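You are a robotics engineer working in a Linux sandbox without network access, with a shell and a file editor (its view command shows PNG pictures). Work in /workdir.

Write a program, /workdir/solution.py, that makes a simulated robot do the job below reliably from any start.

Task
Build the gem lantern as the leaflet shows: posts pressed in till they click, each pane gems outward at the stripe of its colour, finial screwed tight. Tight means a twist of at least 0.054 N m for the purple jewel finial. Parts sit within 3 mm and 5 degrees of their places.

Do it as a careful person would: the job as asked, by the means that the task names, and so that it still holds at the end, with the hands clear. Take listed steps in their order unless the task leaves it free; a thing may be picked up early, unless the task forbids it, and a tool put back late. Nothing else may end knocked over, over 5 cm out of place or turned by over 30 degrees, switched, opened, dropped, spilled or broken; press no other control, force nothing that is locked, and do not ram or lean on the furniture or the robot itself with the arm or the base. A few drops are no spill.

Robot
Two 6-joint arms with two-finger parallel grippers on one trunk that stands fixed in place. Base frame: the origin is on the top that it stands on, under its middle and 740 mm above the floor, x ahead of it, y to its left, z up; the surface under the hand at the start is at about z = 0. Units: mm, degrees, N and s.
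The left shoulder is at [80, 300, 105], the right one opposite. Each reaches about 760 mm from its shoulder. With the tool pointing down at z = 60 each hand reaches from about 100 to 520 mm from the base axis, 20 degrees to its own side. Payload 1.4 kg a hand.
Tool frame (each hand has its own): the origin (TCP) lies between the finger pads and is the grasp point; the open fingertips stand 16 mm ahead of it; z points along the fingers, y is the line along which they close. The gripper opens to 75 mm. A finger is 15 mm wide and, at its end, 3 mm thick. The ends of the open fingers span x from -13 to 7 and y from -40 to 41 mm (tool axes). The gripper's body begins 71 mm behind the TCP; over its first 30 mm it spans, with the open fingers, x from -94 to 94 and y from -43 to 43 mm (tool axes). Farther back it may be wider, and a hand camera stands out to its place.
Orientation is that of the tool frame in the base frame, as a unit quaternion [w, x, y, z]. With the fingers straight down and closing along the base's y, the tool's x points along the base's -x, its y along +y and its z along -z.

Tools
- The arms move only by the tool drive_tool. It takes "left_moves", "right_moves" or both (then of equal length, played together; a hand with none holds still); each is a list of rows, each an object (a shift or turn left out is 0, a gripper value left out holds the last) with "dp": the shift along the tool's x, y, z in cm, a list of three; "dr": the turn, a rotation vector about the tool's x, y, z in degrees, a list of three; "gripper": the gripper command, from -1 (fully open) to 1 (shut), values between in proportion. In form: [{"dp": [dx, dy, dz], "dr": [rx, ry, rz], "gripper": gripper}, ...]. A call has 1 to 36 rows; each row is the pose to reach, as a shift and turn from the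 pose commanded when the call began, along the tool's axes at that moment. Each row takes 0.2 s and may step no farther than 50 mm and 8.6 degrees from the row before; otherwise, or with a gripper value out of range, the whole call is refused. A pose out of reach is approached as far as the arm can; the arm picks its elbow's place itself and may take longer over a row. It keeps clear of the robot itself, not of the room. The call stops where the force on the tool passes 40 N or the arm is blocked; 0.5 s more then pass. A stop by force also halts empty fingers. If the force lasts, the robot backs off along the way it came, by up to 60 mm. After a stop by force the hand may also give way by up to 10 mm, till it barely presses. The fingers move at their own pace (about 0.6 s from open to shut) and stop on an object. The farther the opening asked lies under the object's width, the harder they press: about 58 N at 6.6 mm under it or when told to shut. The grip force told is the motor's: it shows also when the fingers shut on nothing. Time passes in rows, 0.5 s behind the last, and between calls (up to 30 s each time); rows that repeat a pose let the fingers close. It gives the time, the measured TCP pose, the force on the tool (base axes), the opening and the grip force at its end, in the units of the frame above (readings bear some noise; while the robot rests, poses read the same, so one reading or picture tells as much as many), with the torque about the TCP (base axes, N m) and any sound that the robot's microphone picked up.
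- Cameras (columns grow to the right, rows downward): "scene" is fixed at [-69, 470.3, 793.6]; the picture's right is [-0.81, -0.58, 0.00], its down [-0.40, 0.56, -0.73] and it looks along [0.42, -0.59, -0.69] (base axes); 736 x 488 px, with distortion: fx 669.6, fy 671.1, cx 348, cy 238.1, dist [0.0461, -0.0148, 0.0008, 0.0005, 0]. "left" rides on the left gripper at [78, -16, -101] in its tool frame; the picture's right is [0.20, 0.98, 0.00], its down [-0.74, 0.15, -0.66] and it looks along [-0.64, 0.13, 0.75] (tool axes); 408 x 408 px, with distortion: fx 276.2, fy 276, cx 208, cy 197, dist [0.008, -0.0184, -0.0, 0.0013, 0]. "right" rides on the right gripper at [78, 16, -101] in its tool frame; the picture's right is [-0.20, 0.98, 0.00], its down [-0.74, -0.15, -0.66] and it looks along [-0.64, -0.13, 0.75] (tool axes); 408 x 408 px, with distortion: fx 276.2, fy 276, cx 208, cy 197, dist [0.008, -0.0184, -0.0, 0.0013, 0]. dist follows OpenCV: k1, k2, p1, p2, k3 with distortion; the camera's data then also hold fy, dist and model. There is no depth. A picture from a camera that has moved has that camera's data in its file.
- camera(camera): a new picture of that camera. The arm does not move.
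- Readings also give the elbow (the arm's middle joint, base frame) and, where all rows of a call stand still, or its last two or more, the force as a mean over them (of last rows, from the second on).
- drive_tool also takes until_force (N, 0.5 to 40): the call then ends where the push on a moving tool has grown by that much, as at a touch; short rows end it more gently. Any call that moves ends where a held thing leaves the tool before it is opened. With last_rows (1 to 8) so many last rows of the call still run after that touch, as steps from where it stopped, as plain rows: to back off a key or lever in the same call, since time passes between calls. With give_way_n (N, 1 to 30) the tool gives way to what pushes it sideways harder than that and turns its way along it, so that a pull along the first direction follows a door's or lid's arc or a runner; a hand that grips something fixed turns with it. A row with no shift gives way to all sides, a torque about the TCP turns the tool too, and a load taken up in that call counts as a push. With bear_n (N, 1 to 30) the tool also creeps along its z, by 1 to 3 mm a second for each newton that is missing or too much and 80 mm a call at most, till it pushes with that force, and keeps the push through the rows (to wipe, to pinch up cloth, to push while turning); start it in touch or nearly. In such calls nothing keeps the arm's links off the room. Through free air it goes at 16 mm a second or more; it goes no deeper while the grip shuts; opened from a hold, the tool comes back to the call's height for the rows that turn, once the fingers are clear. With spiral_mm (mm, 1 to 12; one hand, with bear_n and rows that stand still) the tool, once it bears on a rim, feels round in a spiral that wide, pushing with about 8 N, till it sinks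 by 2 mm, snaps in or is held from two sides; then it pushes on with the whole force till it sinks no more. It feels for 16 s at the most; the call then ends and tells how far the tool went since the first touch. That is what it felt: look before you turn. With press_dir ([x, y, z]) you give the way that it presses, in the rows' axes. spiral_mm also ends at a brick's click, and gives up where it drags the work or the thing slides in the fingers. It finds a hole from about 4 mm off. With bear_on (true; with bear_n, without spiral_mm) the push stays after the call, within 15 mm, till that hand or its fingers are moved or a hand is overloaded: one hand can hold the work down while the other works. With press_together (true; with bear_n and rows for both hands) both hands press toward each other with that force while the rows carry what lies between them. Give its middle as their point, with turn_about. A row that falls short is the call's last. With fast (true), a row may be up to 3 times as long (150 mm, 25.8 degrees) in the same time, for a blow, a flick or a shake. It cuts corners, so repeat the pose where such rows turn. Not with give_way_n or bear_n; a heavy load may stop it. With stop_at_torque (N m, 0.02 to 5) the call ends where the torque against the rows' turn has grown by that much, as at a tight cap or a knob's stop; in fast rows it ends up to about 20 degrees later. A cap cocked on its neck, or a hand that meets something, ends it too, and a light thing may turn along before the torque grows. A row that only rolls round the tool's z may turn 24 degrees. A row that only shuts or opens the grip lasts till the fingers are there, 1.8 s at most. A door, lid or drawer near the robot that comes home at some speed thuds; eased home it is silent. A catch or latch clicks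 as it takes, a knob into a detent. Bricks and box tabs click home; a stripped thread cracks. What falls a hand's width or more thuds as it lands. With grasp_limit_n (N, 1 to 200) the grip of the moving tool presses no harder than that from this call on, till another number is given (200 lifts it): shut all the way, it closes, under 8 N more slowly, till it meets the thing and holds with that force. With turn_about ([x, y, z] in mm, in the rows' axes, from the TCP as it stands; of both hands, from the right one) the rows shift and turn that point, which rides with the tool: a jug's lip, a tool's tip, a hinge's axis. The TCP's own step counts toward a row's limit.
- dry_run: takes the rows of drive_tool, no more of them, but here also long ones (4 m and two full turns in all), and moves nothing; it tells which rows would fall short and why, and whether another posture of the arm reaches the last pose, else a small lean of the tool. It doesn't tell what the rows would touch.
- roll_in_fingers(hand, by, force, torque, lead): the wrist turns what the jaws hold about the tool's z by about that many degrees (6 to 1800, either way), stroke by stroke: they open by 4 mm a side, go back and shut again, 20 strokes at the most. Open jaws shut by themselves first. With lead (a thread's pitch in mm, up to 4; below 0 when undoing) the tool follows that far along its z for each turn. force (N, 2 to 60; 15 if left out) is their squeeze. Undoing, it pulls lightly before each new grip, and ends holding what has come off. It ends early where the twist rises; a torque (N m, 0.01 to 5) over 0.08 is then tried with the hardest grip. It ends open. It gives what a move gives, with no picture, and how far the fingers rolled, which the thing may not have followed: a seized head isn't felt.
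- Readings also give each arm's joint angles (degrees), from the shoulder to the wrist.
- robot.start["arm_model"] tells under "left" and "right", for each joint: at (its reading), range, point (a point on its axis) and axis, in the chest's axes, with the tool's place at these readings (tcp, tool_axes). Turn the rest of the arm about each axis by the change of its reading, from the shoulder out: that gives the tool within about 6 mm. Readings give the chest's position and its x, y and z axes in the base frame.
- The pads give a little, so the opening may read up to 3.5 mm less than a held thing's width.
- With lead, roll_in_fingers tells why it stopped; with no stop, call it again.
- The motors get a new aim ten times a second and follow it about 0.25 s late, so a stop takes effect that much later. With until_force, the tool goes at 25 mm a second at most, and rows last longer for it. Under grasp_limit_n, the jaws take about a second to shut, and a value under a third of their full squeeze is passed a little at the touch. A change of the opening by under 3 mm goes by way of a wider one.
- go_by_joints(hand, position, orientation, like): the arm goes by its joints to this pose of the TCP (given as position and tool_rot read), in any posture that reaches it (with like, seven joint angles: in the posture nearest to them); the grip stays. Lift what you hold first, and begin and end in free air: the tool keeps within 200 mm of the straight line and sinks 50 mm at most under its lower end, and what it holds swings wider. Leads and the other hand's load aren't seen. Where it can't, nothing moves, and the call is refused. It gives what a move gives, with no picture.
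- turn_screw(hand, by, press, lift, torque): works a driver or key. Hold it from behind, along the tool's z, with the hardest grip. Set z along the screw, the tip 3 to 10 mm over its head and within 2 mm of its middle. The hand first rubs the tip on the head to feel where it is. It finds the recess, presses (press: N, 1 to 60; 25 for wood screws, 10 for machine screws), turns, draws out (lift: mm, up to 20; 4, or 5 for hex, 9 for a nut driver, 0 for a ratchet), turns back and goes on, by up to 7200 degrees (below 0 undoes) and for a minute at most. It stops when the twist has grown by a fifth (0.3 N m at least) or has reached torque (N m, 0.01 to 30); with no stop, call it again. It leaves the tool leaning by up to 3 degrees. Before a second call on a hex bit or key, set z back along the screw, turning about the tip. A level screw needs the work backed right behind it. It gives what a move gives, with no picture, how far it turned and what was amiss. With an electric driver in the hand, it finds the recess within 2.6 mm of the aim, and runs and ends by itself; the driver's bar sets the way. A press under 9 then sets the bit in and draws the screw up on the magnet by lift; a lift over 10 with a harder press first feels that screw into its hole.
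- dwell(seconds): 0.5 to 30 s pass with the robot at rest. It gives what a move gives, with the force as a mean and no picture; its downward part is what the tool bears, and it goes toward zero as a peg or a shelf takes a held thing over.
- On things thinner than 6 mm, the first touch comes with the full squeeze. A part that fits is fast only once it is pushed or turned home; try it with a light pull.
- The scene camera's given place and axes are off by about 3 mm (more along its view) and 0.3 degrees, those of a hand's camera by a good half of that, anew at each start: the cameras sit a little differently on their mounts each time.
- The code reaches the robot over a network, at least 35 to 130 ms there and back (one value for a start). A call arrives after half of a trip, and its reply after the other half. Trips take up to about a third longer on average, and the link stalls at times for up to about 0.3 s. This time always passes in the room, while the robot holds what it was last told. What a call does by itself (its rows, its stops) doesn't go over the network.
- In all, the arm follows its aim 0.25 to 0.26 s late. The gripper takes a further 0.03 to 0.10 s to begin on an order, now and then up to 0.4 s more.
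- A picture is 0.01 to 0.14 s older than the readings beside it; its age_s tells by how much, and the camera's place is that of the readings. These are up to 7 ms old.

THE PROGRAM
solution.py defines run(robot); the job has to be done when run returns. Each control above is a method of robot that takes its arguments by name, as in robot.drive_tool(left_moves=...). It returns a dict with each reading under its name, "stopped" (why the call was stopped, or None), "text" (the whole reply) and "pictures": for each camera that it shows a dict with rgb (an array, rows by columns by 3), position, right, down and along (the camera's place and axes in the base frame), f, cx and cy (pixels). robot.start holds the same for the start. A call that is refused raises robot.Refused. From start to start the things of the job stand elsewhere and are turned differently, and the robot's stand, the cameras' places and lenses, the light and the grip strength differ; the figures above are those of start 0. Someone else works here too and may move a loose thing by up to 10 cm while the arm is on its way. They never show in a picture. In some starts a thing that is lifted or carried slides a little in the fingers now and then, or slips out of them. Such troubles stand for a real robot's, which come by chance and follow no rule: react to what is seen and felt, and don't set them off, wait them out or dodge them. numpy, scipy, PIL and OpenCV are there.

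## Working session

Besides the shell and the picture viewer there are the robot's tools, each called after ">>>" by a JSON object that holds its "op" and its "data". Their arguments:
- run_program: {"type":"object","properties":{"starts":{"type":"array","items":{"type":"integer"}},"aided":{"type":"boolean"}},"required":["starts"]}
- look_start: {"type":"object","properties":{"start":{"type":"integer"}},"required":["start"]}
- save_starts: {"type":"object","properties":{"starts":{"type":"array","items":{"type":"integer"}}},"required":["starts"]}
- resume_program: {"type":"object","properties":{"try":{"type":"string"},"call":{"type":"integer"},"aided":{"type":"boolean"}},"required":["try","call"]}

Start 0 reads:
time_s: 0.0
left_position: [398.0, 297.7, 133.4]
left_tool_rot: [0.001, -0.001, 1.0, -0.002]
left_contact_force: [0.3, -0.3, 0.1]
left_ft_torque: [-0.01, 0.02, 0.02]
left_width: 75.3
left_gripper_force: 0.0
left_joint angles: [0.2, 24.9, 0.0, 72.2, 82.8, 89.8, 0.3]
left_elbow: [191.2, 298.9, 342.0]
right_position: [398.9, -297.8, 130.8]
right_tool_rot: [0.002, 0.001, 1.0, 0.002]
right_contact_force: [-0.4, 0.4, -0.6]
right_ft_torque: [0.03, -0.01, -0.05]
right_width: 75.2
right_gripper_force: 0.1
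right_joint angles: [0.2, 24.9, 0.0, 72.7, 82.1, 89.8, 0.3]
right_elbow: [191.6, -296.2, 342.7]
chest position: [0.2, 0.0, 105.0]
chest axes: [[1.0, 0.0, 0.0], [0.0, 1.0, 0.0], [0.0, 0.0, 1.0]]
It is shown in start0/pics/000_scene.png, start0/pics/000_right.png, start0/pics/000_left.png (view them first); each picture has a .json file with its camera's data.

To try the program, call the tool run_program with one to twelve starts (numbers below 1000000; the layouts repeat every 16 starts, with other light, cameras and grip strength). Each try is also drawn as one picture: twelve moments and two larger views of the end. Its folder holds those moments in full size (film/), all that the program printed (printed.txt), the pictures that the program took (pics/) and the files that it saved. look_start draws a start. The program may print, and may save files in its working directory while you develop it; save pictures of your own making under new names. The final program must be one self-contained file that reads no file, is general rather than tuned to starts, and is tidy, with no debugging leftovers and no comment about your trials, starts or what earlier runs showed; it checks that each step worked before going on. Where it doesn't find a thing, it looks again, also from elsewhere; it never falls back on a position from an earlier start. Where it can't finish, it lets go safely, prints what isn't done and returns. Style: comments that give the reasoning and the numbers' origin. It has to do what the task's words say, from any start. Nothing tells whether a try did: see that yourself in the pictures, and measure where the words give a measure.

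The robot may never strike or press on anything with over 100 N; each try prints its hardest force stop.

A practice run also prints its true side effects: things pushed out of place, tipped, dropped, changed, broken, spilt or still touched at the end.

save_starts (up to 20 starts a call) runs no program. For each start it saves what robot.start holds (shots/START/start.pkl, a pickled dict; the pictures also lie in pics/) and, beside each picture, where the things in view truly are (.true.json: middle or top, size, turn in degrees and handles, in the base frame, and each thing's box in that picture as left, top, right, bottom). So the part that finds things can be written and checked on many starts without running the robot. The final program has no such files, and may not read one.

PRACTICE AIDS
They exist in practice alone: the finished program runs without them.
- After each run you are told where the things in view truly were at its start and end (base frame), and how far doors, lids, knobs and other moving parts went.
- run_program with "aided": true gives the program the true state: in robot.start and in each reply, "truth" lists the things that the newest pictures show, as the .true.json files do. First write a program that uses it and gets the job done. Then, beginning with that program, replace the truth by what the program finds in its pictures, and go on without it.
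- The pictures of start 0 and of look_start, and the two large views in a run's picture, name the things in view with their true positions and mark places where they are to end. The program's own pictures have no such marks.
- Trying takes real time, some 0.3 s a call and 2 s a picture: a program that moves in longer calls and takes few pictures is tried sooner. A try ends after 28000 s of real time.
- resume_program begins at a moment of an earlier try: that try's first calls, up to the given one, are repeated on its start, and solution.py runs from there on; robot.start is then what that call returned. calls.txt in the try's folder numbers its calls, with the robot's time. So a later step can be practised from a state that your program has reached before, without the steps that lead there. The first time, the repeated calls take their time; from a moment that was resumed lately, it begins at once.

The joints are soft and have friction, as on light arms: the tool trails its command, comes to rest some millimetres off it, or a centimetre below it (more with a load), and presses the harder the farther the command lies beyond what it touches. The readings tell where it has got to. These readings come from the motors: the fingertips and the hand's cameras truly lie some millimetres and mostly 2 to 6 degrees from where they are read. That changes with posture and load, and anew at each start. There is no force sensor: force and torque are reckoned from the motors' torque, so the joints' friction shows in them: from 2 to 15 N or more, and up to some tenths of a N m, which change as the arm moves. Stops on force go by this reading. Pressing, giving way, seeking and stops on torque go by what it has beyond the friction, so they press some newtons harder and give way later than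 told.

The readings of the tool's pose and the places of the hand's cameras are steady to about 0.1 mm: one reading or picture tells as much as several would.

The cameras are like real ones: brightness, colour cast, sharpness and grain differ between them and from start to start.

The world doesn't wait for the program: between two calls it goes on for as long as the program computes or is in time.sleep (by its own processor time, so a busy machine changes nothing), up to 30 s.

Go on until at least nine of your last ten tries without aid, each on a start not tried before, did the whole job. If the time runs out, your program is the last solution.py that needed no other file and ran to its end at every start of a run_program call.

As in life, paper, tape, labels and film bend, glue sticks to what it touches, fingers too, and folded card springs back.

```bash
cd /workdir; ls -laR . | head -50; cat start0/pics/*.json; nproc; free -g; python3 -c "import cv2, scipy, numpy; print(cv2.__version__, scipy.__version__, numpy.__version__)"
```

```text
.:
total 16
drwxr-xr-x  4 agent agent 4096 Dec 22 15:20 .
drwxr-xr-x 22 root  root  4096 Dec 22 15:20 ..
drwxr-xr-x  2 agent agent 4096 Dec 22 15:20 pics
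drwxr-xr-x  3 agent agent 4096 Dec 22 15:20 start0

./pics:
total 8
drwxr-xr-x 2 agent agent 4096 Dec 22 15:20 .
drwxr-xr-x 4 agent agent 4096 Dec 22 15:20 ..

./start0:
total 12
drwxr-xr-x 3 agent agent 4096 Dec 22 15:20 .
drwxr-xr-x 4 agent agent 4096 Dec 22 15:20 ..
drwxr-xr-x 2 agent agent 4096 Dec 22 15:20 pics

./start0/pics:
total 916
drwxr-xr-x 2 agent agent   4096 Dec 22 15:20 .
drwxr-xr-x 3 agent agent   4096 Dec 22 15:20 ..
-rw-r--r-- 1 agent agent    270 Jan  1  1970 000_left.json
-rw-r--r-- 1 agent agent 205576 Jan  1  1970 000_left.png
-rw-r--r-- 1 agent agent    271 Jan  1  1970 000_right.json
-rw-r--r-- 1 agent agent 197912 Jan  1  1970 000_right.png
-rw-r--r-- 1 agent agent    273 Jan  1  1970 000_scene.json
-rw-r--r-- 1 agent agent 506078 Jan  1  1970 000_scene.png
{"position": [321.4, 282.4, 234.4], "right": [-0.2038, 0.979, -0.0044], "down": [0.7379, 0.1565, 0.6565], "along": [0.6435, 0.1305, -0.7543], "f": 276.2, "cx": 208.0, "cy": 197.0, "fy": 276.0, "dist": [0.008, -0.0184, -0.0, 0.0013, 0], "model": "radial", "age_s": 0.024}{"position": [321.1, -281.8, 231.0], "right": [0.2046, 0.9789, 0.0036], "down": [0.7365, -0.1564, 0.658], "along": [0.6446, -0.1321, -0.7529], "f": 276.2, "cx": 208.0, "cy": 197.0, "fy": 276.0, "dist": [0.008, -0.0184, -0.0, 0.0013, 0], "model": "radial", "age_s": 0.032}{"position": [-69.0, 470.3, 793.6], "right": [-0.8139, -0.581, 0.0], "down": [-0.3993, 0.5593, -0.7265], "along": [0.4221, -0.5913, -0.6872], "f": 669.6, "cx": 348.0, "cy": 238.1, "fy": 671.1, "dist": [0.0461, -0.0148, 0.0008, 0.0005, 0], "model": "radial", "age_s": 0.067}2
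               total        used        free      shared  buff/cache   available
Mem:               3           0           3           0           0           3
Swap:              0           0           0
4.12.0 1.16.1 2.3.5
```

View /workdir/start0/pics/000_scene.png

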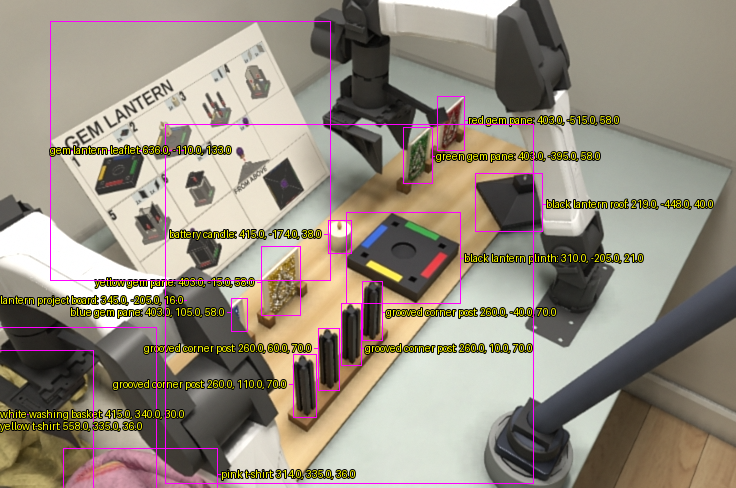

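View /workdir/start0/pics/000_right.png

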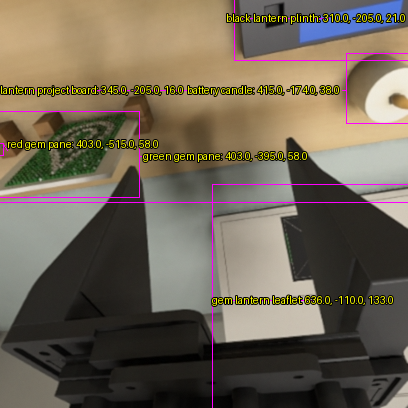

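View /workdir/start0/pics/000_left.png

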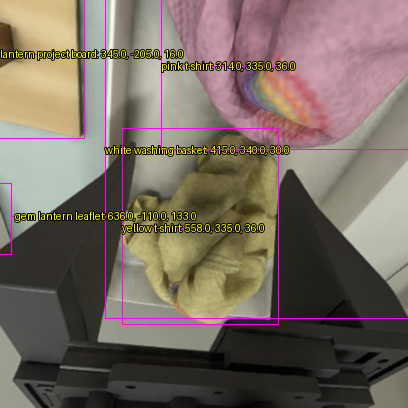

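>>> {"op": "save_starts", "data": {"starts": [0,1,2,3,4,5,6,7,8,9,10,11,12,13,14,15]}}

```text
shots/0: start.pkl, pics/000_scene.true.json, pics/000_right.true.json, pics/000_left.true.json
shots/1: start.pkl, pics/000_scene.true.json, pics/000_right.true.json, pics/000_left.true.json
shots/2: start.pkl, pics/000_scene.true.json, pics/000_right.true.json, pics/000_left.true.json
shots/3: start.pkl, pics/000_scene.true.json, pics/000_right.true.json, pics/000_left.true.json
shots/4: start.pkl, pics/000_scene.true.json, pics/000_right.true.json, pics/000_left.true.json
shots/5: start.pkl, pics/000_scene.true.json, pics/000_right.true.json, pics/000_left.true.json
shots/6: start.pkl, pics/000_scene.true.json, pics/000_right.true.json, pics/000_left.true.json
shots/7: start.pkl, pics/000_scene.true.json, pics/000_right.true.json, pics/000_left.true.json
shots/8: start.pkl, pics/000_scene.true.json, pics/000_right.true.json, pics/000_left.true.json
shots/9: start.pkl, pics/000_scene.true.json, pics/000_right.true.json, pics/000_left.true.json
shots/10: start.pkl, pics/000_scene.true.json, pics/000_right.true.json, pics/000_left.true.json
shots/11: start.pkl, pics/000_scene.true.json, pics/000_right.true.json, pics/000_left.true.json
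shots/12: start.pkl, pics/000_scene.true.json, pics/000_right.true.json, pics/000_left.true.json
shots/13: start.pkl, pics/000_scene.true.json, pics/000_right.true.json, pics/000_left.true.json
shots/14: start.pkl, pics/000_scene.true.json, pics/000_right.true.json, pics/000_left.true.json
shots/15: start.pkl, pics/000_scene.true.json, pics/000_right.true.json, pics/000_left.true.json
```

```bash
cd /workdir; ls shots/0 shots/0/pics; python3 -c "
import json
for t in json.load(open('shots/0/pics/000_scene.true.json')) if isinstance(json.load(open('shots/0/pics/000_scene.true.json')),list) else [json.load(open('shots/0/pics/000_scene.true.json'))]: print(t)
"
python3 -c "
import pickle
d=pickle.load(open('shots/0/start.pkl','rb'))
for k,v in d.items():
    if k=='pictures':
        for c,p in v.items(): print(c,{a:(b if a!='rgb' else b.shape) for a,b in p.items()})
    else: print(k,v)
"
```

```text
shots/0:
pics
start.pkl

shots/0/pics:
000_left.json
000_left.png
000_left.true.json
000_right.json
000_right.png
000_right.true.json
000_scene.json
000_scene.png
000_scene.true.json
{'time_s': 0.0, 'things': [{'name': 'battery candle', 'centre': [415.0, -174.0, 38.0], 'size': [38.0, 38.0, 57.0], 'yaw': 106.0, 'tilt': 0, 'foot_top_z': [9.0, 66.0], 'box': [328, 220, 351, 253]}, {'name': 'blue gem pane', 'centre': [403.0, 105.0, 58.0], 'size': [79.0, 4.0, 98.0], 'yaw': -90.0, 'tilt': 2, 'foot_top_z': [9.0, 107.0], 'box': [231, 298, 247, 331]}, {'name': 'yellow gem pane', 'centre': [403.0, -15.0, 58.0], 'size': [79.0, 4.0, 98.0], 'yaw': -90.0, 'tilt': 2, 'foot_top_z': [9.0, 107.0], 'box': [261, 246, 300, 315]}, {'name': 'green gem pane', 'centre': [403.0, -395.0, 58.0], 'size': [79.0, 4.0, 98.0], 'yaw': -90.0, 'tilt': 2, 'foot_top_z': [9.0, 107.0], 'box': [403, 127, 432, 183]},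 {'name': 'red gem pane', 'centre': [403.0, -515.0, 58.0], 'size': [79.0, 4.0, 98.0], 'yaw': -90.0, 'tilt': 2, 'foot_top_z': [9.0, 107.0], 'box': [437, 96, 464, 150]}, {'name': 'black lantern roof', 'centre': [219.0, -448.0, 40.0], 'size': [120.0, 120.0, 62.0], 'yaw': -41.0, 'tilt': 0, 'foot_top_z': [9.0, 71.0], 'box': [475, 173, 542, 231]}, {'name': 'grooved corner post', 'centre': [260.0, 110.0, 70.0], 'size': [18.0, 18.0, 112.0], 'yaw': -90.0, 'tilt': 0, 'foot_top_z': [14.0, 126.0], 'box': [293, 354, 316, 417]}, {'name': 'grooved corner post', 'centre': [260.0, 60.0, 70.0], 'size': [18.0, 18.0, 112.0], 'yaw': -90.0, 'tilt': 0, 'foot_top_z': [14.0, 126.0], 'box': [318, 328, 339, 390]}, {'name': 'grooved corner post', 'centre': [260.0, 10.0, 70.0], 'size': [18.0, 18.0, 112.0], 'yaw': -90.0, 'tilt': 0, 'foot_top_z': [14.0, 126.0], 'box': [341, 303, 361, 365]}, {'name': 'grooved corner post', 'centre': [260.0, -40.0, 70.0], 'size': [18.0, 18.0, 112.0], 'yaw': -90.0, 'tilt': 0, 'foot_top_z': [14.0, 126.0], 'box': [362, 281, 382, 340]}, {'name': 'white washing basket', 'centre': [415.0, 340.0, 30.0], 'size': [220.0, 500.0, 60.0], 'yaw': -90.0, 'tilt': 0, 'foot_top_z': [0.0, 60.0], 'box': [-42, 327, 156, 497]}, {'name': 'pink t-shirt', 'centre': [314.0, 335.0, 36.0], 'corners': [[179.0, 343.0, 6.0], [319.0, 245.0, 23.0], [410.0, 350.0, 48.0], [294.0, 429.0, 12.0]], 'top_z': 102.0, 'own_corners': [[307.0, 399.0, 5.0], [294.0, 367.0, 6.0], [333.0, 257.0, 5.0], [282.0, 413.0, 6.0]], 'lies_open': 0.2, 'neck': [346.0, 394.0, 37.0], 'box': [63, 448, 217, 496]}, {'name': 'black lantern plinth', 'centre': [310.0, -205.0, 21.0], 'size': [132.0, 132.0, 24.0], 'yaw': -90.0, 'tilt': 0, 'foot_top_z': [9.0, 33.0], 'box': [346, 212, 460, 303]}, {'name': 'lantern project board', 'centre': [345.0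, -205.0, 16.0], 'size': [800.0, 260.0, 31.0], 'yaw': -90.0, 'tilt': 0, 'foot_top_z': [0.0, 31.0], 'box': [165, 124, 533, 483]}, {'name': 'yellow t-shirt', 'centre': [558.0, 335.0, 36.0], 'corners': [[423.0, 343.0, 6.0], [563.0, 245.0, 23.0], [654.0, 350.0, 48.0], [538.0, 429.0, 12.0]], 'top_z': 102.0, 'own_corners': [[551.0, 399.0, 5.0], [538.0, 367.0, 6.0], [577.0, 257.0, 5.0], [526.0, 413.0, 6.0]], 'lies_open': 0.2, 'neck': [590.0, 394.0, 37.0], 'box': [-42, 350, 93, 495]}, {'name': 'gem lantern leaflet', 'centre': [636.0, -110.0, 133.0], 'size': [420.0, 193.0, 265.0], 'yaw': -89.0, 'tilt': 0, 'foot_top_z': [0.0, 265.0], 'box': [50, 21, 330, 280]}]}
stopped None
text time_s: 0.0
left_position: [398.0, 297.7, 133.4]
left_tool_rot: [0.001, -0.001, 1.0, -0.002]
left_contact_force: [0.3, -0.3, 0.1]
left_ft_torque: [-0.01, 0.02, 0.02]
left_width: 75.3
left_gripper_force: 0.0
left_joint angles: [0.2, 24.9, 0.0, 72.2, 82.8, 89.8, 0.3]
left_elbow: [191.2, 298.9, 342.0]
right_position: [398.9, -297.8, 130.8]
right_tool_rot: [0.002, 0.001, 1.0, 0.002]
right_contact_force: [-0.4, 0.4, -0.6]
right_ft_torque: [0.03, -0.01, -0.05]
right_width: 75.2
right_gripper_force: 0.1
right_joint angles: [0.2, 24.9, 0.0, 72.7, 82.1, 89.8, 0.3]
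right_elbow: [191.6, -296.2, 342.7]
chest position: [0.2, 0.0, 105.0]
chest axes: [[1.0, 0.0, 0.0], [0.0, 1.0, 0.0], [0.0, 0.0, 1.0]]
time_s 0.0
left_position [398.0, 297.7, 133.4]
left_tool_rot [0.001, -0.001, 1.0, -0.002]
left_contact_force [0.3, -0.3, 0.1]
left_ft_torque [-0.01, 0.02, 0.02]
left_width 75.3
left_gripper_force 0.0
left_joint angles [0.2, 24.9, 0.0, 72.2, 82.8, 89.8, 0.3]
left_elbow [191.2, 298.9, 342.0]
right_position [398.9, -297.8, 130.8]
right_tool_rot [0.002, 0.001, 1.0, 0.002]
right_contact_force [-0.4, 0.4, -0.6]
right_ft_torque [0.03, -0.01, -0.05]
right_width 75.2
right_gripper_force 0.1
right_joint angles [0.2, 24.9, 0.0, 72.7, 82.1, 89.8, 0.3]
right_elbow [191.6, -296.2, 342.7]
chest position [0.2, 0.0, 105.0]
chest axes [[1.0, 0.0, 0.0], [0.0, 1.0, 0.0], [0.0, 0.0, 1.0]]
scene {'position': array([-69. , 470.3, 793.6]), 'right': array([-0.8139, -0.581 ,  0.    ]), 'down': array([-0.3993,  0.5593, -0.7265]), 'along': array([ 0.4221, -0.5913, -0.6872]), 'f': 669.6, 'cx': 348.0, 'cy': 238.1, 'fy': 671.1, 'dist': array([ 0.0461, -0.0148,  0.0008,  0.0005,  0.    ]), 'model': 'radial', 'age_s': 0.067, 'rgb': (488, 736, 3)}
right {'position': array([ 321.1, -281.8,  231. ]), 'right': array([0.2046, 0.9789, 0.0036]), 'down': array([ 0.7365, -0.1564,  0.658 ]), 'along': array([ 0.6446, -0.1321, -0.7529]), 'f': 276.2, 'cx': 208.0, 'cy': 197.0, 'fy': 276.0, 'dist': array([ 0.008 , -0.0184, -0.    ,  0.0013,  0.    ]), 'model': 'radial', 'age_s': 0.032, 'rgb': (408, 408, 3)}
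left {'position': array([321.4, 282.4, 234.4]), 'right': array([-0.2038,  0.979 , -0.0044]), 'down': array([0.7379, 0.1565, 0.6565]), 'along': array([ 0.6435,  0.1305, -0.7543]), 'f': 276.2, 'cx': 208.0, 'cy': 197.0, 'fy': 276.0, 'dist': array([ 0.008 , -0.0184, -0.    ,  0.0013,  0.    ]), 'model': 'radial', 'age_s': 0.024, 'rgb': (408, 408, 3)}
arm_model {'left': {'at': [0.23, 24.92, 0.0, 72.18, 82.8, 89.76, 0.32], 'range': [[-148.0, 173.0], [-88.0, 118.0], [0.0, 0.0], [2.0, 175.0], [-88.0, 88.0], [2.0, 178.0], [-118.0, 118.0]], 'point': [[60.0, 300.0, -40.9], [80.0, 299.9, 0.0], [80.0, 299.9, 0.0], [191.2, 299.4, 239.5], [441.8, 298.4, 268.7], [481.4, 298.3, 194.8], [442.0, 298.3, 159.4]], 'axis': [[0.0, 0.0, -1.0], [0.0041, 1.0, 0.0], [0.0, 0.0, 0.0], [0.0041, 1.0, 0.0], [0.0041, 1.0, 0.0], [1.0, -0.0041, 0.0017], [-0.0017, 0.0043, 1.0]], 'slides': [False, False, False, False, False, False, False], 'tcp': [398.2, 297.7, 28.3], 'tool_axes': [[-1.0, -0.0015, -0.0017], [-0.0015, 1.0, -0.0043], [0.0017, -0.0043, -1.0]]}, 'right': {'at': [0.23, 24.93, 0.0, 72.75, 82.13, 89.81, 0.32], 'range': [[-148.0, 173.0], [-88.0, 118.0], [0.0, 0.0], [2.0, 175.0], [-88.0, 88.0], [2.0, 178.0], [-118.0, 118.0]], 'point': [[60.0, -300.0, -40.9], [80.0, -299.9, 0.0], [80.0, -299.9, 0.0], [191.3, -299.5, 239.4], [442.1, -298.5, 266.2], [481.8, -298.3, 192.3], [442.5, -298.4, 156.9]], 'axis': [[0.0, 0.0, 1.0], [-0.0039, 1.0, 0.0], [0.0, 0.0, 0.0], [-0.0039, 1.0, 0.0], [-0.0039, 1.0, 0.0], [-1.0, -0.0039, -0.0034], [0.0034, 0.0033, -1.0]], 'slides': [False, False, False, False, False, False, False], 'tcp': [398.9, -297.9, 25.7], 'tool_axes': [[-1.0, 0.0017, -0.0034], [0.0017, 1.0, 0.0033], [0.0034, 0.0033, -1.0]]}}
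```

```bash
cd /workdir; mkdir -p tmp; cat > tmp/lst.py <<'E'
import json,pickle,numpy as np
from PIL import Image
for s in range(16):
    T={}
    for c in ['scene','left','right']:
        for t in json.load(open(f'shots/{s}/pics/000_{c}.true.json'))['things']:
            T[(t['name'],tuple(t.get('centre',[0])))]=t
    d=pickle.load(open(f'shots/{s}/start.pkl','rb'))
    print('==',s,d['pictures']['scene']['position'],d['pictures']['scene']['along'],d['pictures']['scene']['f'],d['pictures']['scene']['rgb'].shape,d['pictures']['right']['f'],d['left_position'],d['right_position'])
    for k,t in sorted(T.items()):
        print('   ',t['name'],t.get('centre'),t.get('size'),t.get('yaw'),t.get('tilt'), [kk for kk in t if kk not in ('name','centre','size','yaw','tilt','foot_top_z','box')])
ims=[Image.fromarray(pickle.load(open(f'shots/{s}/start.pkl','rb'))['pictures']['scene']['rgb']) for s in range(16)]
for g in range(4):
    M=Image.new('RGB',(736*2,488*2))
    for i in range(4): M.paste(ims[g*4+i],(736*(i%2),488*(i//2)))
    M.save(f'tmp/sc{g}.png')
E
python3 tmp/lst.py > tmp/lst.txt; head -75 tmp/lst.txt
```

```text
== 0 [-69.  470.3 793.6] [ 0.4221 -0.5913 -0.6872] 669.6 (488, 736, 3) 276.2 [398.0, 297.7, 133.4] [398.9, -297.8, 130.8]
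    battery candle [415.0, -174.0, 38.0] [38.0, 38.0, 57.0] 106.0 0 []
    black lantern plinth [310.0, -205.0, 21.0] [132.0, 132.0, 24.0] -90.0 0 []
    black lantern roof [219.0, -448.0, 40.0] [120.0, 120.0, 62.0] -41.0 0 []
    blue gem pane [403.0, 105.0, 58.0] [79.0, 4.0, 98.0] -90.0 2 []
    gem lantern leaflet [636.0, -110.0, 133.0] [420.0, 193.0, 265.0] -89.0 0 []
    green gem pane [403.0, -395.0, 58.0] [79.0, 4.0, 98.0] -90.0 2 []
    grooved corner post [260.0, -40.0, 70.0] [18.0, 18.0, 112.0] -90.0 0 []
    grooved corner post [260.0, 10.0, 70.0] [18.0, 18.0, 112.0] -90.0 0 []
    grooved corner post [260.0, 60.0, 70.0] [18.0, 18.0, 112.0] -90.0 0 []
    grooved corner post [260.0, 110.0, 70.0] [18.0, 18.0, 112.0] -90.0 0 []
    lantern project board [345.0, -205.0, 16.0] [800.0, 260.0, 31.0] -90.0 0 []
    pink t-shirt [314.0, 335.0, 36.0] None None None ['corners', 'top_z', 'own_corners', 'lies_open', 'neck']
    red gem pane [403.0, -515.0, 58.0] [79.0, 4.0, 98.0] -90.0 2 []
    white washing basket [415.0, 340.0, 30.0] [220.0, 500.0, 60.0] -90.0 0 []
    yellow gem pane [403.0, -15.0, 58.0] [79.0, 4.0, 98.0] -90.0 2 []
    yellow t-shirt [558.0, 335.0, 36.0] None None None ['corners', 'top_z', 'own_corners', 'lies_open', 'neck']
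== 1 [ -20.   -25.3 1429. ] [ 0.2293 -0.0647 -0.9712] 669.6 (488, 736, 3) 276.2 [397.0, 297.5, 131.6] [398.9, -298.1, 130.7]
    battery candle [426.0, -183.0, 38.0] [38.0, 38.0, 57.0] 34.0 0 []
    black lantern plinth [310.0, -205.0, 21.0] [132.0, 132.0, 24.0] -90.0 0 []
    black lantern roof [164.0, -487.0, 37.0] [120.0, 120.0, 62.0] -64.0 4 []
    blue gem pane [403.0, 105.0, 58.0] [79.0, 4.0, 98.0] -90.0 2 []
    green gem pane [403.0, -395.0, 58.0] [79.0, 4.0, 98.0] -90.0 2 []
    grooved corner post [260.0, -40.0, 70.0] [18.0, 18.0, 112.0] -90.0 0 []
    grooved corner post [260.0, 10.0, 70.0] [18.0, 18.0, 112.0] -90.0 0 []
    grooved corner post [260.0, 60.0, 70.0] [18.0, 18.0, 112.0] -90.0 0 []
    grooved corner post [260.0, 110.0, 70.0] [18.0, 18.0, 112.0] -90.0 0 []
    lantern project board [345.0, -205.0, 16.0] [800.0, 260.0, 31.0] -90.0 0 []
    pink t-shirt [314.0, 335.0, 36.0] None None None ['corners', 'top_z', 'own_corners', 'lies_open', 'neck']
    purple jewel finial [307.0, -572.0, 25.0] [26.0, 26.0, 32.0] 126.0 0 []
    red gem pane [403.0, -515.0, 58.0] [79.0, 4.0, 98.0] -90.0 2 []
    white washing basket [415.0, 340.0, 30.0] [220.0, 500.0, 60.0] -90.0 0 []
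    yellow gem pane [403.0, -15.0, 58.0] [79.0, 4.0, 98.0] -90.0 2 []
    yellow t-shirt [558.0, 335.0, 36.0] None None None ['corners', 'top_z', 'own_corners', 'lies_open', 'neck']
== 2 [  28.   -57.3 1071.5] [ 0.2555 -0.0409 -0.9659] 600.3 (488, 736, 3) 276.2 [397.7, 297.5, 131.8] [158.5, -539.6, 131.5]
    battery candle [421.0, -270.0, 38.0] [38.0, 38.0, 57.0] 31.0 0 []
    black lantern plinth [310.0, -205.0, 21.0] [132.0, 132.0, 24.0] -90.0 0 []
    black lantern roof [302.0, -390.0, 40.0] [120.0, 120.0, 62.0] -81.0 0 []
    blue gem pane [403.0, 105.0, 58.0] [79.0, 4.0, 98.0] -90.0 2 []
    green gem pane [403.0, -395.0, 58.0] [79.0, 4.0, 98.0] -90.0 2 []
    grooved corner post [260.0, -40.0, 70.0] [18.0, 18.0, 112.0] -90.0 0 []
    grooved corner post [260.0, 10.0, 70.0] [18.0, 18.0, 112.0] -90.0 0 []
    grooved corner post [260.0, 60.0, 70.0] [18.0, 18.0, 112.0] -90.0 0 []
    grooved corner post [260.0, 110.0, 70.0] [18.0, 18.0, 112.0] -90.0 0 []
    lantern project board [345.0, -205.0, 16.0] [800.0, 260.0, 31.0] -90.0 0 []
    pink t-shirt [314.0, 335.0, 36.0] None None None ['corners', 'top_z', 'own_corners', 'lies_open', 'neck']
    purple jewel finial [301.0, -552.0, 25.0] [26.0, 26.0, 32.0] -172.0 0 []
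    red gem pane [403.0, -515.0, 58.0] [79.0, 4.0, 98.0] -90.0 2 []
    white washing basket [415.0, 340.0, 30.0] [220.0, 500.0, 60.0] -90.0 0 []
    yellow gem pane [403.0, -15.0, 58.0] [79.0, 4.0, 98.0] -90.0 2 []
    yellow t-shirt [558.0, 335.0, 36.0] None None None ['corners', 'top_z', 'own_corners', 'lies_open', 'neck']
== 3 [  52.8 -418.8 1060.2] [ 0.1517  0.3014 -0.9413] 447.8 (488, 736, 3) 276.2 [397.6, 298.1, 131.8] [398.1, -297.6, 130.6]
    battery candle [198.0, -141.0, 33.0] [38.0, 38.0, 57.0] -179.0 21 []
    black lantern plinth [310.0, -105.0, 21.0] [132.0, 132.0, 24.0] -90.0 0 []
    black lantern roof [194.0, -317.0, 38.0] [120.0, 120.0, 62.0] -13.0 6 []
    blue gem pane [403.0, 205.0, 58.0] [79.0, 4.0, 98.0] -90.0 2 []
    green gem pane [403.0, -295.0, 58.0] [79.0, 4.0, 98.0] -90.0 2 []
    grooved corner post [260.0, 60.0, 70.0] [18.0, 18.0, 112.0] -90.0 0 []
    grooved corner post [260.0, 110.0, 70.0] [18.0, 18.0, 112.0] -90.0 0 []
    grooved corner post [260.0, 160.0, 70.0] [18.0, 18.0, 112.0] -90.0 0 []
    grooved corner post [260.0, 210.0, 70.0] [18.0, 18.0, 112.0] -90.0 0 []
    lantern project board [345.0, -105.0, 16.0] [800.0, 260.0, 31.0] -90.0 0 []
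    pink t-shirt [314.0, 435.0, 36.0] None None None ['corners', 'top_z', 'own_corners', 'lies_open', 'neck']
    purple jewel finial [259.0, -582.0, 13.0] [26.0, 26.0, 32.0] 2.0 90 []
    red gem pane [403.0, -415.0, 58.0] [79.0, 4.0, 98.0] -90.0 2 []
    white washing basket [415.0, 440.0, 30.0] [220.0, 500.0, 60.0] -90.0 0 []
    yellow gem pane [403.0, 85.0, 58.0] [79.0, 4.0, 98.0] -90.0 2 []
    yellow t-shirt [558.0, 435.0, 36.0] None None None ['corners', 'top_z', 'own_corners', 'lies_open', 'neck']
== 4 [-155.1  694.3 1215. ] [ 0.3545 -0.3928 -0.8486] 669.6 (488, 736, 3) 276.2 [308.5, 298.1, 132.5] [397.7, -297.8, 131.8]
    battery candle [334.0, -20.0, 38.0] [38.0, 38.0, 57.0] -102.0 0 []
    black lantern plinth [310.0, 95.0, 21.0] [132.0, 132.0, 24.0] -90.0 0 []
    black lantern roof [285.0, -150.0, 40.0] [120.0, 120.0, 62.0] -90.0 0 []
    blue gem pane [403.0, 405.0, 58.0] [79.0, 4.0, 98.0] -90.0 2 []
    gem lantern leaflet [633.0, 200.0, 133.0] [420.0, 193.0, 265.0] -97.0 0 []
    green gem pane [403.0, -95.0, 58.0] [79.0, 4.0, 98.0] -90.0 2 []
```

View /workdir/tmp/sc0.png

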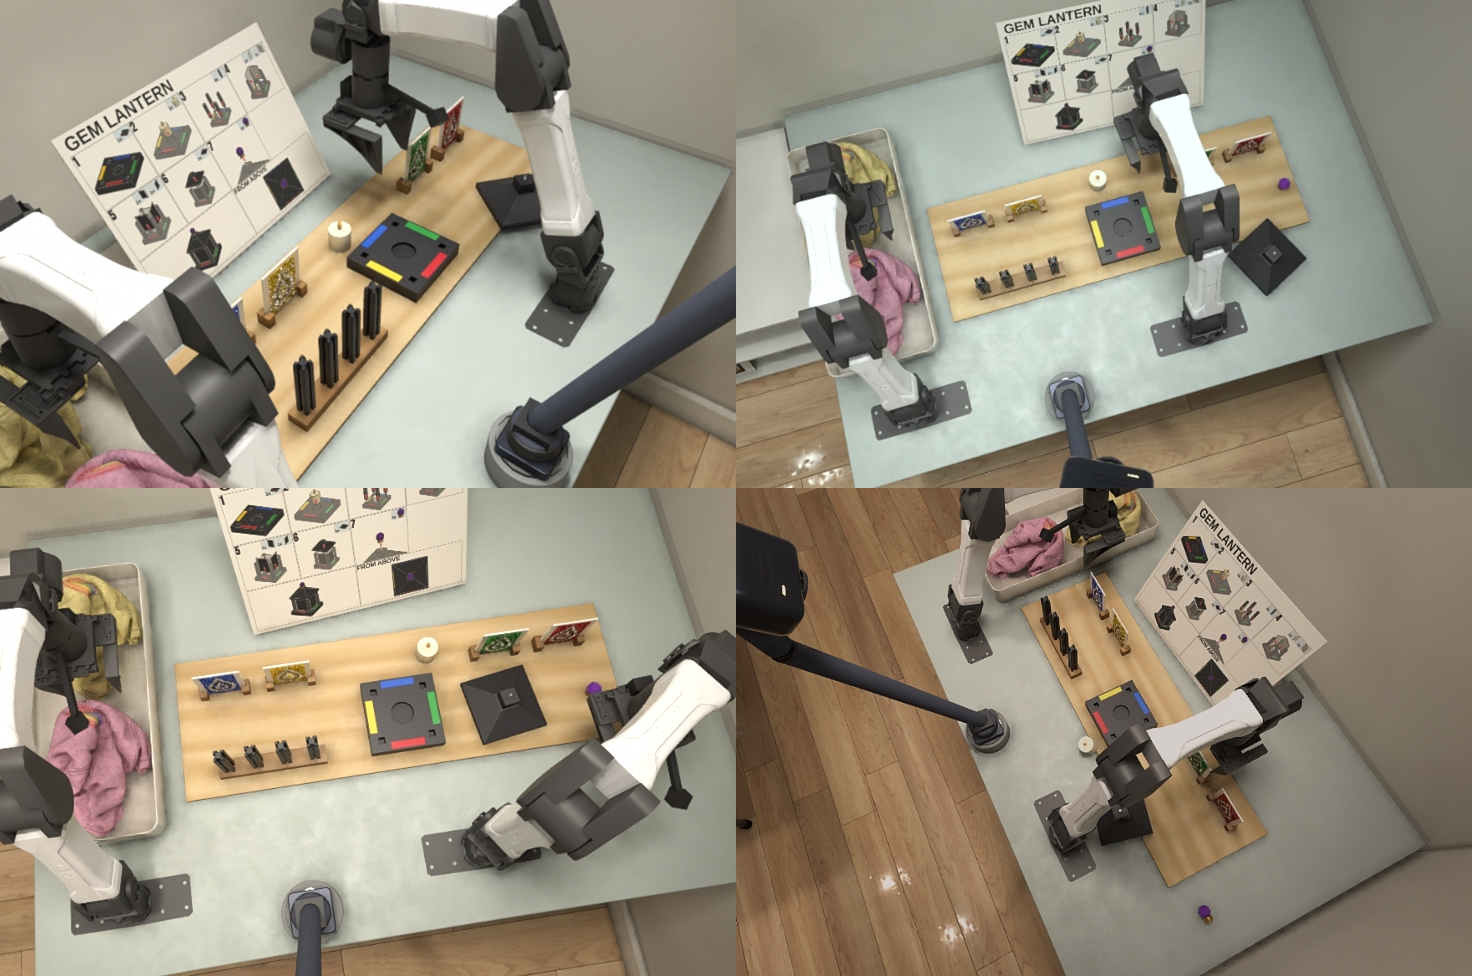

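```bash
cd /workdir; grep -v -e t-shirt -e "corner post" tmp/lst.txt | sed 's/\[\]$//' | tail -n +44
```

```text
    yellow gem pane [403.0, 85.0, 58.0] [79.0, 4.0, 98.0] -90.0 2 
== 4 [-155.1  694.3 1215. ] [ 0.3545 -0.3928 -0.8486] 669.6 (488, 736, 3) 276.2 [308.5, 298.1, 132.5] [397.7, -297.8, 131.8]
    battery candle [334.0, -20.0, 38.0] [38.0, 38.0, 57.0] -102.0 0 
    black lantern plinth [310.0, 95.0, 21.0] [132.0, 132.0, 24.0] -90.0 0 
    black lantern roof [285.0, -150.0, 40.0] [120.0, 120.0, 62.0] -90.0 0 
    blue gem pane [403.0, 405.0, 58.0] [79.0, 4.0, 98.0] -90.0 2 
    gem lantern leaflet [633.0, 200.0, 133.0] [420.0, 193.0, 265.0] -97.0 0 
    green gem pane [403.0, -95.0, 58.0] [79.0, 4.0, 98.0] -90.0 2 
    lantern project board [345.0, 95.0, 16.0] [800.0, 260.0, 31.0] -90.0 0 
    purple jewel finial [230.0, -269.0, 25.0] [26.0, 26.0, 32.0] 161.0 0 
    red gem pane [403.0, -215.0, 58.0] [79.0, 4.0, 98.0] -90.0 2 
    white washing basket [415.0, 640.0, 30.0] [220.0, 500.0, 60.0] -90.0 0 
    yellow gem pane [403.0, 285.0, 58.0] [79.0, 4.0, 98.0] -90.0 2 
== 5 [ 119.7 -238.5 1022.8] [ 0.1311  0.3269 -0.9359] 585.7 (488, 736, 3) 276.2 [398.7, 297.6, 129.0] [399.6, -297.7, 129.2]
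    battery candle [300.0, -109.0, 38.0] [38.0, 38.0, 57.0] 178.0 0 
    black lantern plinth [310.0, 45.0, 21.0] [132.0, 132.0, 24.0] -90.0 0 
    black lantern roof [277.0, -227.0, 40.0] [120.0, 120.0, 62.0] 93.0 0 
    blue gem pane [403.0, 355.0, 58.0] [79.0, 4.0, 98.0] -90.0 2 
    gem lantern leaflet [614.0, 45.0, 133.0] [420.0, 193.0, 265.0] -86.0 0 
    green gem pane [403.0, -145.0, 58.0] [79.0, 4.0, 98.0] -90.0 2 
    lantern project board [345.0, 45.0, 16.0] [800.0, 260.0, 31.0] -90.0 0 
    purple jewel finial [314.0, -338.0, 25.0] [26.0, 26.0, 32.0] -116.0 0 
    red gem pane [403.0, -265.0, 58.0] [79.0, 4.0, 98.0] -90.0 2 
    white washing basket [415.0, 590.0, 30.0] [220.0, 500.0, 60.0] -90.0 0 
    yellow gem pane [403.0, 235.0, 58.0] [79.0, 4.0, 98.0] -90.0 2 
== 6 [-178.9 -320.6  904.6] [ 0.4741  0.4086 -0.78  ] 635.6 (488, 736, 3) 276.2 [196.1, 523.5, 134.9] [398.0, -297.6, 131.0]
    battery candle [406.0, -172.0, 38.0] [38.0, 38.0, 57.0] 97.0 0 
    black lantern plinth [260.0, 145.0, 21.0] [132.0, 132.0, 24.0] -90.0 0 
    black lantern roof [243.0, -51.0, 40.0] [120.0, 120.0, 62.0] -107.0 0 
    blue gem pane [353.0, 455.0, 58.0] [79.0, 4.0, 98.0] -90.0 2 
    green gem pane [353.0, -45.0, 58.0] [79.0, 4.0, 98.0] -90.0 2 
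    lantern project board [295.0, 145.0, 16.0] [800.0, 260.0, 31.0] -90.0 0 
    purple jewel finial [243.0, -247.0, 25.0] [26.0, 26.0, 32.0] -46.0 0 
    red gem pane [353.0, -165.0, 58.0] [79.0, 4.0, 98.0] -90.0 2 
    white washing basket [365.0, 690.0, 30.0] [220.0, 500.0, 60.0] -90.0 0 
    yellow gem pane [353.0, 335.0, 58.0] [79.0, 4.0, 98.0] -90.0 2 
== 7 [   0.    19.9 1138.6] [ 0.2095 -0.2207 -0.9526] 487.5 (488, 736, 3) 276.2 [399.1, 297.6, 118.7] [397.7, -298.1, 131.0]
    battery candle [252.0, -677.0, 29.0] [38.0, 38.0, 57.0] 60.0 0 
    black lantern plinth [310.0, -205.0, 21.0] [132.0, 132.0, 24.0] -90.0 0 
    black lantern roof [196.0, -509.0, 38.0] [120.0, 120.0, 62.0] -156.0 5 
    blue gem pane [403.0, 105.0, 58.0] [79.0, 4.0, 98.0] -90.0 2 
    green gem pane [403.0, -395.0, 58.0] [79.0, 4.0, 98.0] -90.0 2 
    lantern project board [345.0, -205.0, 16.0] [800.0, 260.0, 31.0] -90.0 0 
    purple jewel finial [311.0, -569.0, 25.0] [26.0, 26.0, 32.0] 45.0 0 
    red gem pane [403.0, -515.0, 58.0] [79.0, 4.0, 98.0] -90.0 2 
    white washing basket [415.0, 340.0, 30.0] [220.0, 500.0, 60.0] -90.0 0 
    yellow gem pane [403.0, -15.0, 58.0] [79.0, 4.0, 98.0] -90.0 2 
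== 8 [-145.1 -170.2 1407.7] [ 0.3258  0.0133 -0.9453] 669.6 (488, 736, 3) 276.2 [400.0, 297.6, 113.9] [398.9, -298.0, 130.9]
    battery candle [417.0, -162.0, 38.0] [38.0, 38.0, 57.0] -175.0 0 
    black lantern plinth [310.0, -205.0, 21.0] [132.0, 132.0, 24.0] -90.0 0 
    black lantern roof [189.0, -377.0, 38.0] [120.0, 120.0, 62.0] 100.0 6 
    blue gem pane [403.0, 105.0, 58.0] [79.0, 4.0, 98.0] -90.0 2 
    green gem pane [403.0, -395.0, 58.0] [79.0, 4.0, 98.0] -90.0 2 
    lantern project board [345.0, -205.0, 16.0] [800.0, 260.0, 31.0] -90.0 0 
    purple jewel finial [189.0, -584.0, 16.0] [26.0, 26.0, 32.0] -33.0 0 
    red gem pane [403.0, -515.0, 58.0] [79.0, 4.0, 98.0] -90.0 2 
    white washing basket [415.0, 340.0, 30.0] [220.0, 500.0, 60.0] -90.0 0 
    yellow gem pane [403.0, -15.0, 58.0] [79.0, 4.0, 98.0] -90.0 2 
== 9 [-149.1  419.4  796.8] [ 0.4553 -0.5807 -0.6749] 669.6 (488, 736, 3) 276.2 [397.0, 297.5, 131.8] [398.3, -297.9, 131.0]
    battery candle [468.0, -86.0, 38.0] [38.0, 38.0, 57.0] 178.0 0 
    black lantern plinth [310.0, -205.0, 21.0] [132.0, 132.0, 24.0] -90.0 0 
    black lantern roof [233.0, -427.0, 40.0] [120.0, 120.0, 62.0] 45.0 0 
    blue gem pane [403.0, 105.0, 58.0] [79.0, 4.0, 98.0] -90.0 2 
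    gem lantern leaflet [644.0, -131.0, 133.0] [420.0, 193.0, 265.0] -84.0 0 
    green gem pane [403.0, -395.0, 58.0] [79.0, 4.0, 98.0] -90.0 2 
    lantern project board [345.0, -205.0, 16.0] [800.0, 260.0, 31.0] -90.0 0 
    red gem pane [403.0, -515.0, 58.0] [79.0, 4.0, 98.0] -90.0 2 
    white washing basket [415.0, 340.0, 30.0] [220.0, 500.0, 60.0] -90.0 0 
    yellow gem pane [403.0, -15.0, 58.0] [79.0, 4.0, 98.0] -90.0 2 
== 10 [ -97.4 -143.7 1468.9] [ 0.2628 -0.0254 -0.9645] 669.6 (488, 736, 3) 276.2 [399.8, 297.9, 111.3] [397.9, -298.3, 130.7]
    battery candle [438.0, -303.0, 38.0] [38.0, 38.0, 57.0] 157.0 0 
    black lantern plinth [310.0, -205.0, 21.0] [132.0, 132.0, 24.0] -90.0 0 
    black lantern roof [198.0, -379.0, 38.0] [120.0, 120.0, 62.0] -163.0 6 
    blue gem pane [403.0, 105.0, 58.0] [79.0, 4.0, 98.0] -90.0 2 
    green gem pane [403.0, -395.0, 58.0] [79.0, 4.0, 98.0] -90.0 2 
    lantern project board [345.0, -205.0, 16.0] [800.0, 260.0, 31.0] -90.0 0 
    purple jewel finial [292.0, -683.0, 13.0] [26.0, 26.0, 32.0] -7.0 90 
    red gem pane [403.0, -515.0, 58.0] [79.0, 4.0, 98.0] -90.0 2 
    white washing basket [415.0, 340.0, 30.0] [220.0, 500.0, 60.0] -90.0 0 
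    yellow gem pane [403.0, -15.0, 58.0] [79.0, 4.0, 98.0] -90.0 2 
== 11 [-157.5 -481.2 1418.2] [ 0.2784  0.1811 -0.9432] 669.6 (488, 736, 3) 276.2 [399.4, 298.1, 120.2] [398.9, -298.0, 130.8]
    battery candle [169.0, -528.0, 19.0] [38.0, 38.0, 57.0] 93.0 90 
    black lantern plinth [310.0, -205.0, 21.0] [132.0, 132.0, 24.0] -90.0 0 
    black lantern roof [499.0, -504.0, 38.0] [120.0, 120.0, 62.0] 162.0 5 
    blue gem pane [403.0, 105.0, 58.0] [79.0, 4.0, 98.0] -90.0 2 
    green gem pane [403.0, -395.0, 58.0] [79.0, 4.0, 98.0] -90.0 2 
    lantern project board [345.0, -205.0, 16.0] [800.0, 260.0, 31.0] -90.0 0 
    purple jewel finial [293.0, -595.0, 25.0] [26.0, 26.0, 32.0] -132.0 0 
    red gem pane [403.0, -515.0, 58.0] [79.0, 4.0, 98.0] -90.0 2 
    white washing basket [415.0, 340.0, 30.0] [220.0, 500.0, 60.0] -90.0 0 
    yellow gem pane [403.0, -15.0, 58.0] [79.0, 4.0, 98.0] -90.0 2 
== 12 [ -30.7  -89.  1028.3] [ 0.3231  0.2122 -0.9223] 663.9 (488, 736, 3) 276.2 [306.5, 298.0, 131.3] [397.6, -297.8, 131.3]
    battery candle [227.0, 153.0, 38.0] [38.0, 38.0, 57.0] -175.0 0 
    black lantern plinth [310.0, 45.0, 21.0] [132.0, 132.0, 24.0] -90.0 0 
    black lantern roof [260.0, -177.0, 40.0] [120.0, 120.0, 62.0] -79.0 0 
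    blue gem pane [403.0, 355.0, 58.0] [79.0, 4.0, 98.0] -90.0 2 
    gem lantern leaflet [630.0, -14.0, 133.0] [420.0, 193.0, 265.0] -88.0 0 
    green gem pane [403.0, -145.0, 58.0] [79.0, 4.0, 98.0] -90.0 2 
    lantern project board [345.0, 45.0, 16.0] [800.0, 260.0, 31.0] -90.0 0 
    purple jewel finial [310.0, -366.0, 16.0] [26.0, 26.0, 32.0] -127.0 0 
    red gem pane [403.0, -265.0, 58.0] [79.0, 4.0, 98.0] -90.0 2 
    white washing basket [415.0, 590.0, 30.0] [220.0, 500.0, 60.0] -90.0 0 
    yellow gem pane [403.0, 235.0, 58.0] [79.0, 4.0, 98.0] -90.0 2 
== 13 [-94.   -5.6 628.1] [ 0.4922 -0.0418 -0.8695] 345.5 (488, 736, 3) 276.2 [396.9, 297.7, 132.5] [399.6, -297.9, 144.5]
    battery candle [234.0, -187.0, 38.0] [38.0, 38.0, 57.0] 142.0 0 
    black lantern plinth [310.0, -55.0, 21.0] [132.0, 132.0, 24.0] -90.0 0 
    black lantern roof [239.0, -346.0, 40.0] [120.0, 120.0, 62.0] 17.0 0 
    blue gem pane [403.0, 255.0, 58.0] [79.0, 4.0, 98.0] -90.0 2 
    gem lantern leaflet [598.0, 8.0, 133.0] [420.0, 193.0, 265.0] -91.0 0 
    green gem pane [403.0, -245.0, 58.0] [79.0, 4.0, 98.0] -90.0 2 
    lantern project board [345.0, -55.0, 16.0] [800.0, 260.0, 31.0] -90.0 0 
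    red gem pane [403.0, -365.0, 58.0] [79.0, 4.0, 98.0] -90.0 2 
    white washing basket [415.0, 490.0, 30.0] [220.0, 500.0, 60.0] -90.0 0 
    yellow gem pane [403.0, 135.0, 58.0] [79.0, 4.0, 98.0] -90.0 2 
== 14 [ -41.5 -152.3 1432. ] [ 0.1701  0.0287 -0.985 ] 669.6 (488, 736, 3) 276.2 [398.2, 297.5, 136.5] [397.7, -298.0, 131.2]
    battery candle [89.0, -108.0, 29.0] [38.0, 38.0, 57.0] 103.0 0 
    black lantern plinth [310.0, -105.0, 21.0] [132.0, 132.0, 24.0] -90.0 0 
    black lantern roof [196.0, -378.0, 38.0] [120.0, 120.0, 62.0] 91.0 7 
    blue gem pane [403.0, 205.0, 58.0] [79.0, 4.0, 98.0] -90.0 2 
    green gem pane [403.0, -295.0, 58.0] [79.0, 4.0, 98.0] -90.0 2 
    lantern project board [345.0, -105.0, 16.0] [800.0, 260.0, 31.0] -90.0 0 
    purple jewel finial [369.0, -458.0, 25.0] [26.0, 26.0, 32.0] 124.0 0 
    red gem pane [403.0, -415.0, 58.0] [79.0, 4.0, 98.0] -90.0 2 
    white washing basket [415.0, 440.0, 30.0] [220.0, 500.0, 60.0] -90.0 0 
    yellow gem pane [403.0, 85.0, 58.0] [79.0, 4.0, 98.0] -90.0 2 
== 15 [ -20.4 -175.4 1450.9] [ 0.2365  0.01   -0.9716] 669.6 (488, 736, 3) 276.2 [399.7, 298.0, 115.7] [400.0, -298.9, 130.5]
    battery candle [424.0, -312.0, 38.0] [38.0, 38.0, 57.0] -104.0 0 
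    black lantern plinth [310.0, -205.0, 21.0] [132.0, 132.0, 24.0] -90.0 0 
    black lantern roof [187.0, -483.0, 38.0] [120.0, 120.0, 62.0] 29.0 5 
    blue gem pane [403.0, 105.0, 58.0] [79.0, 4.0, 98.0] -90.0 2 
    green gem pane [403.0, -395.0, 58.0] [79.0, 4.0, 98.0] -90.0 2 
    lantern project board [345.0, -205.0, 16.0] [800.0, 260.0, 31.0] -90.0 0 
    purple jewel finial [284.0, -618.0, 16.0] [26.0, 26.0, 32.0] 165.0 0 
    red gem pane [403.0, -515.0, 58.0] [79.0, 4.0, 98.0] -90.0 2 
    white washing basket [415.0, 340.0, 30.0] [220.0, 500.0, 60.0] -90.0 0 
    yellow gem pane [403.0, -15.0, 58.0] [79.0, 4.0, 98.0] -90.0 2 
```

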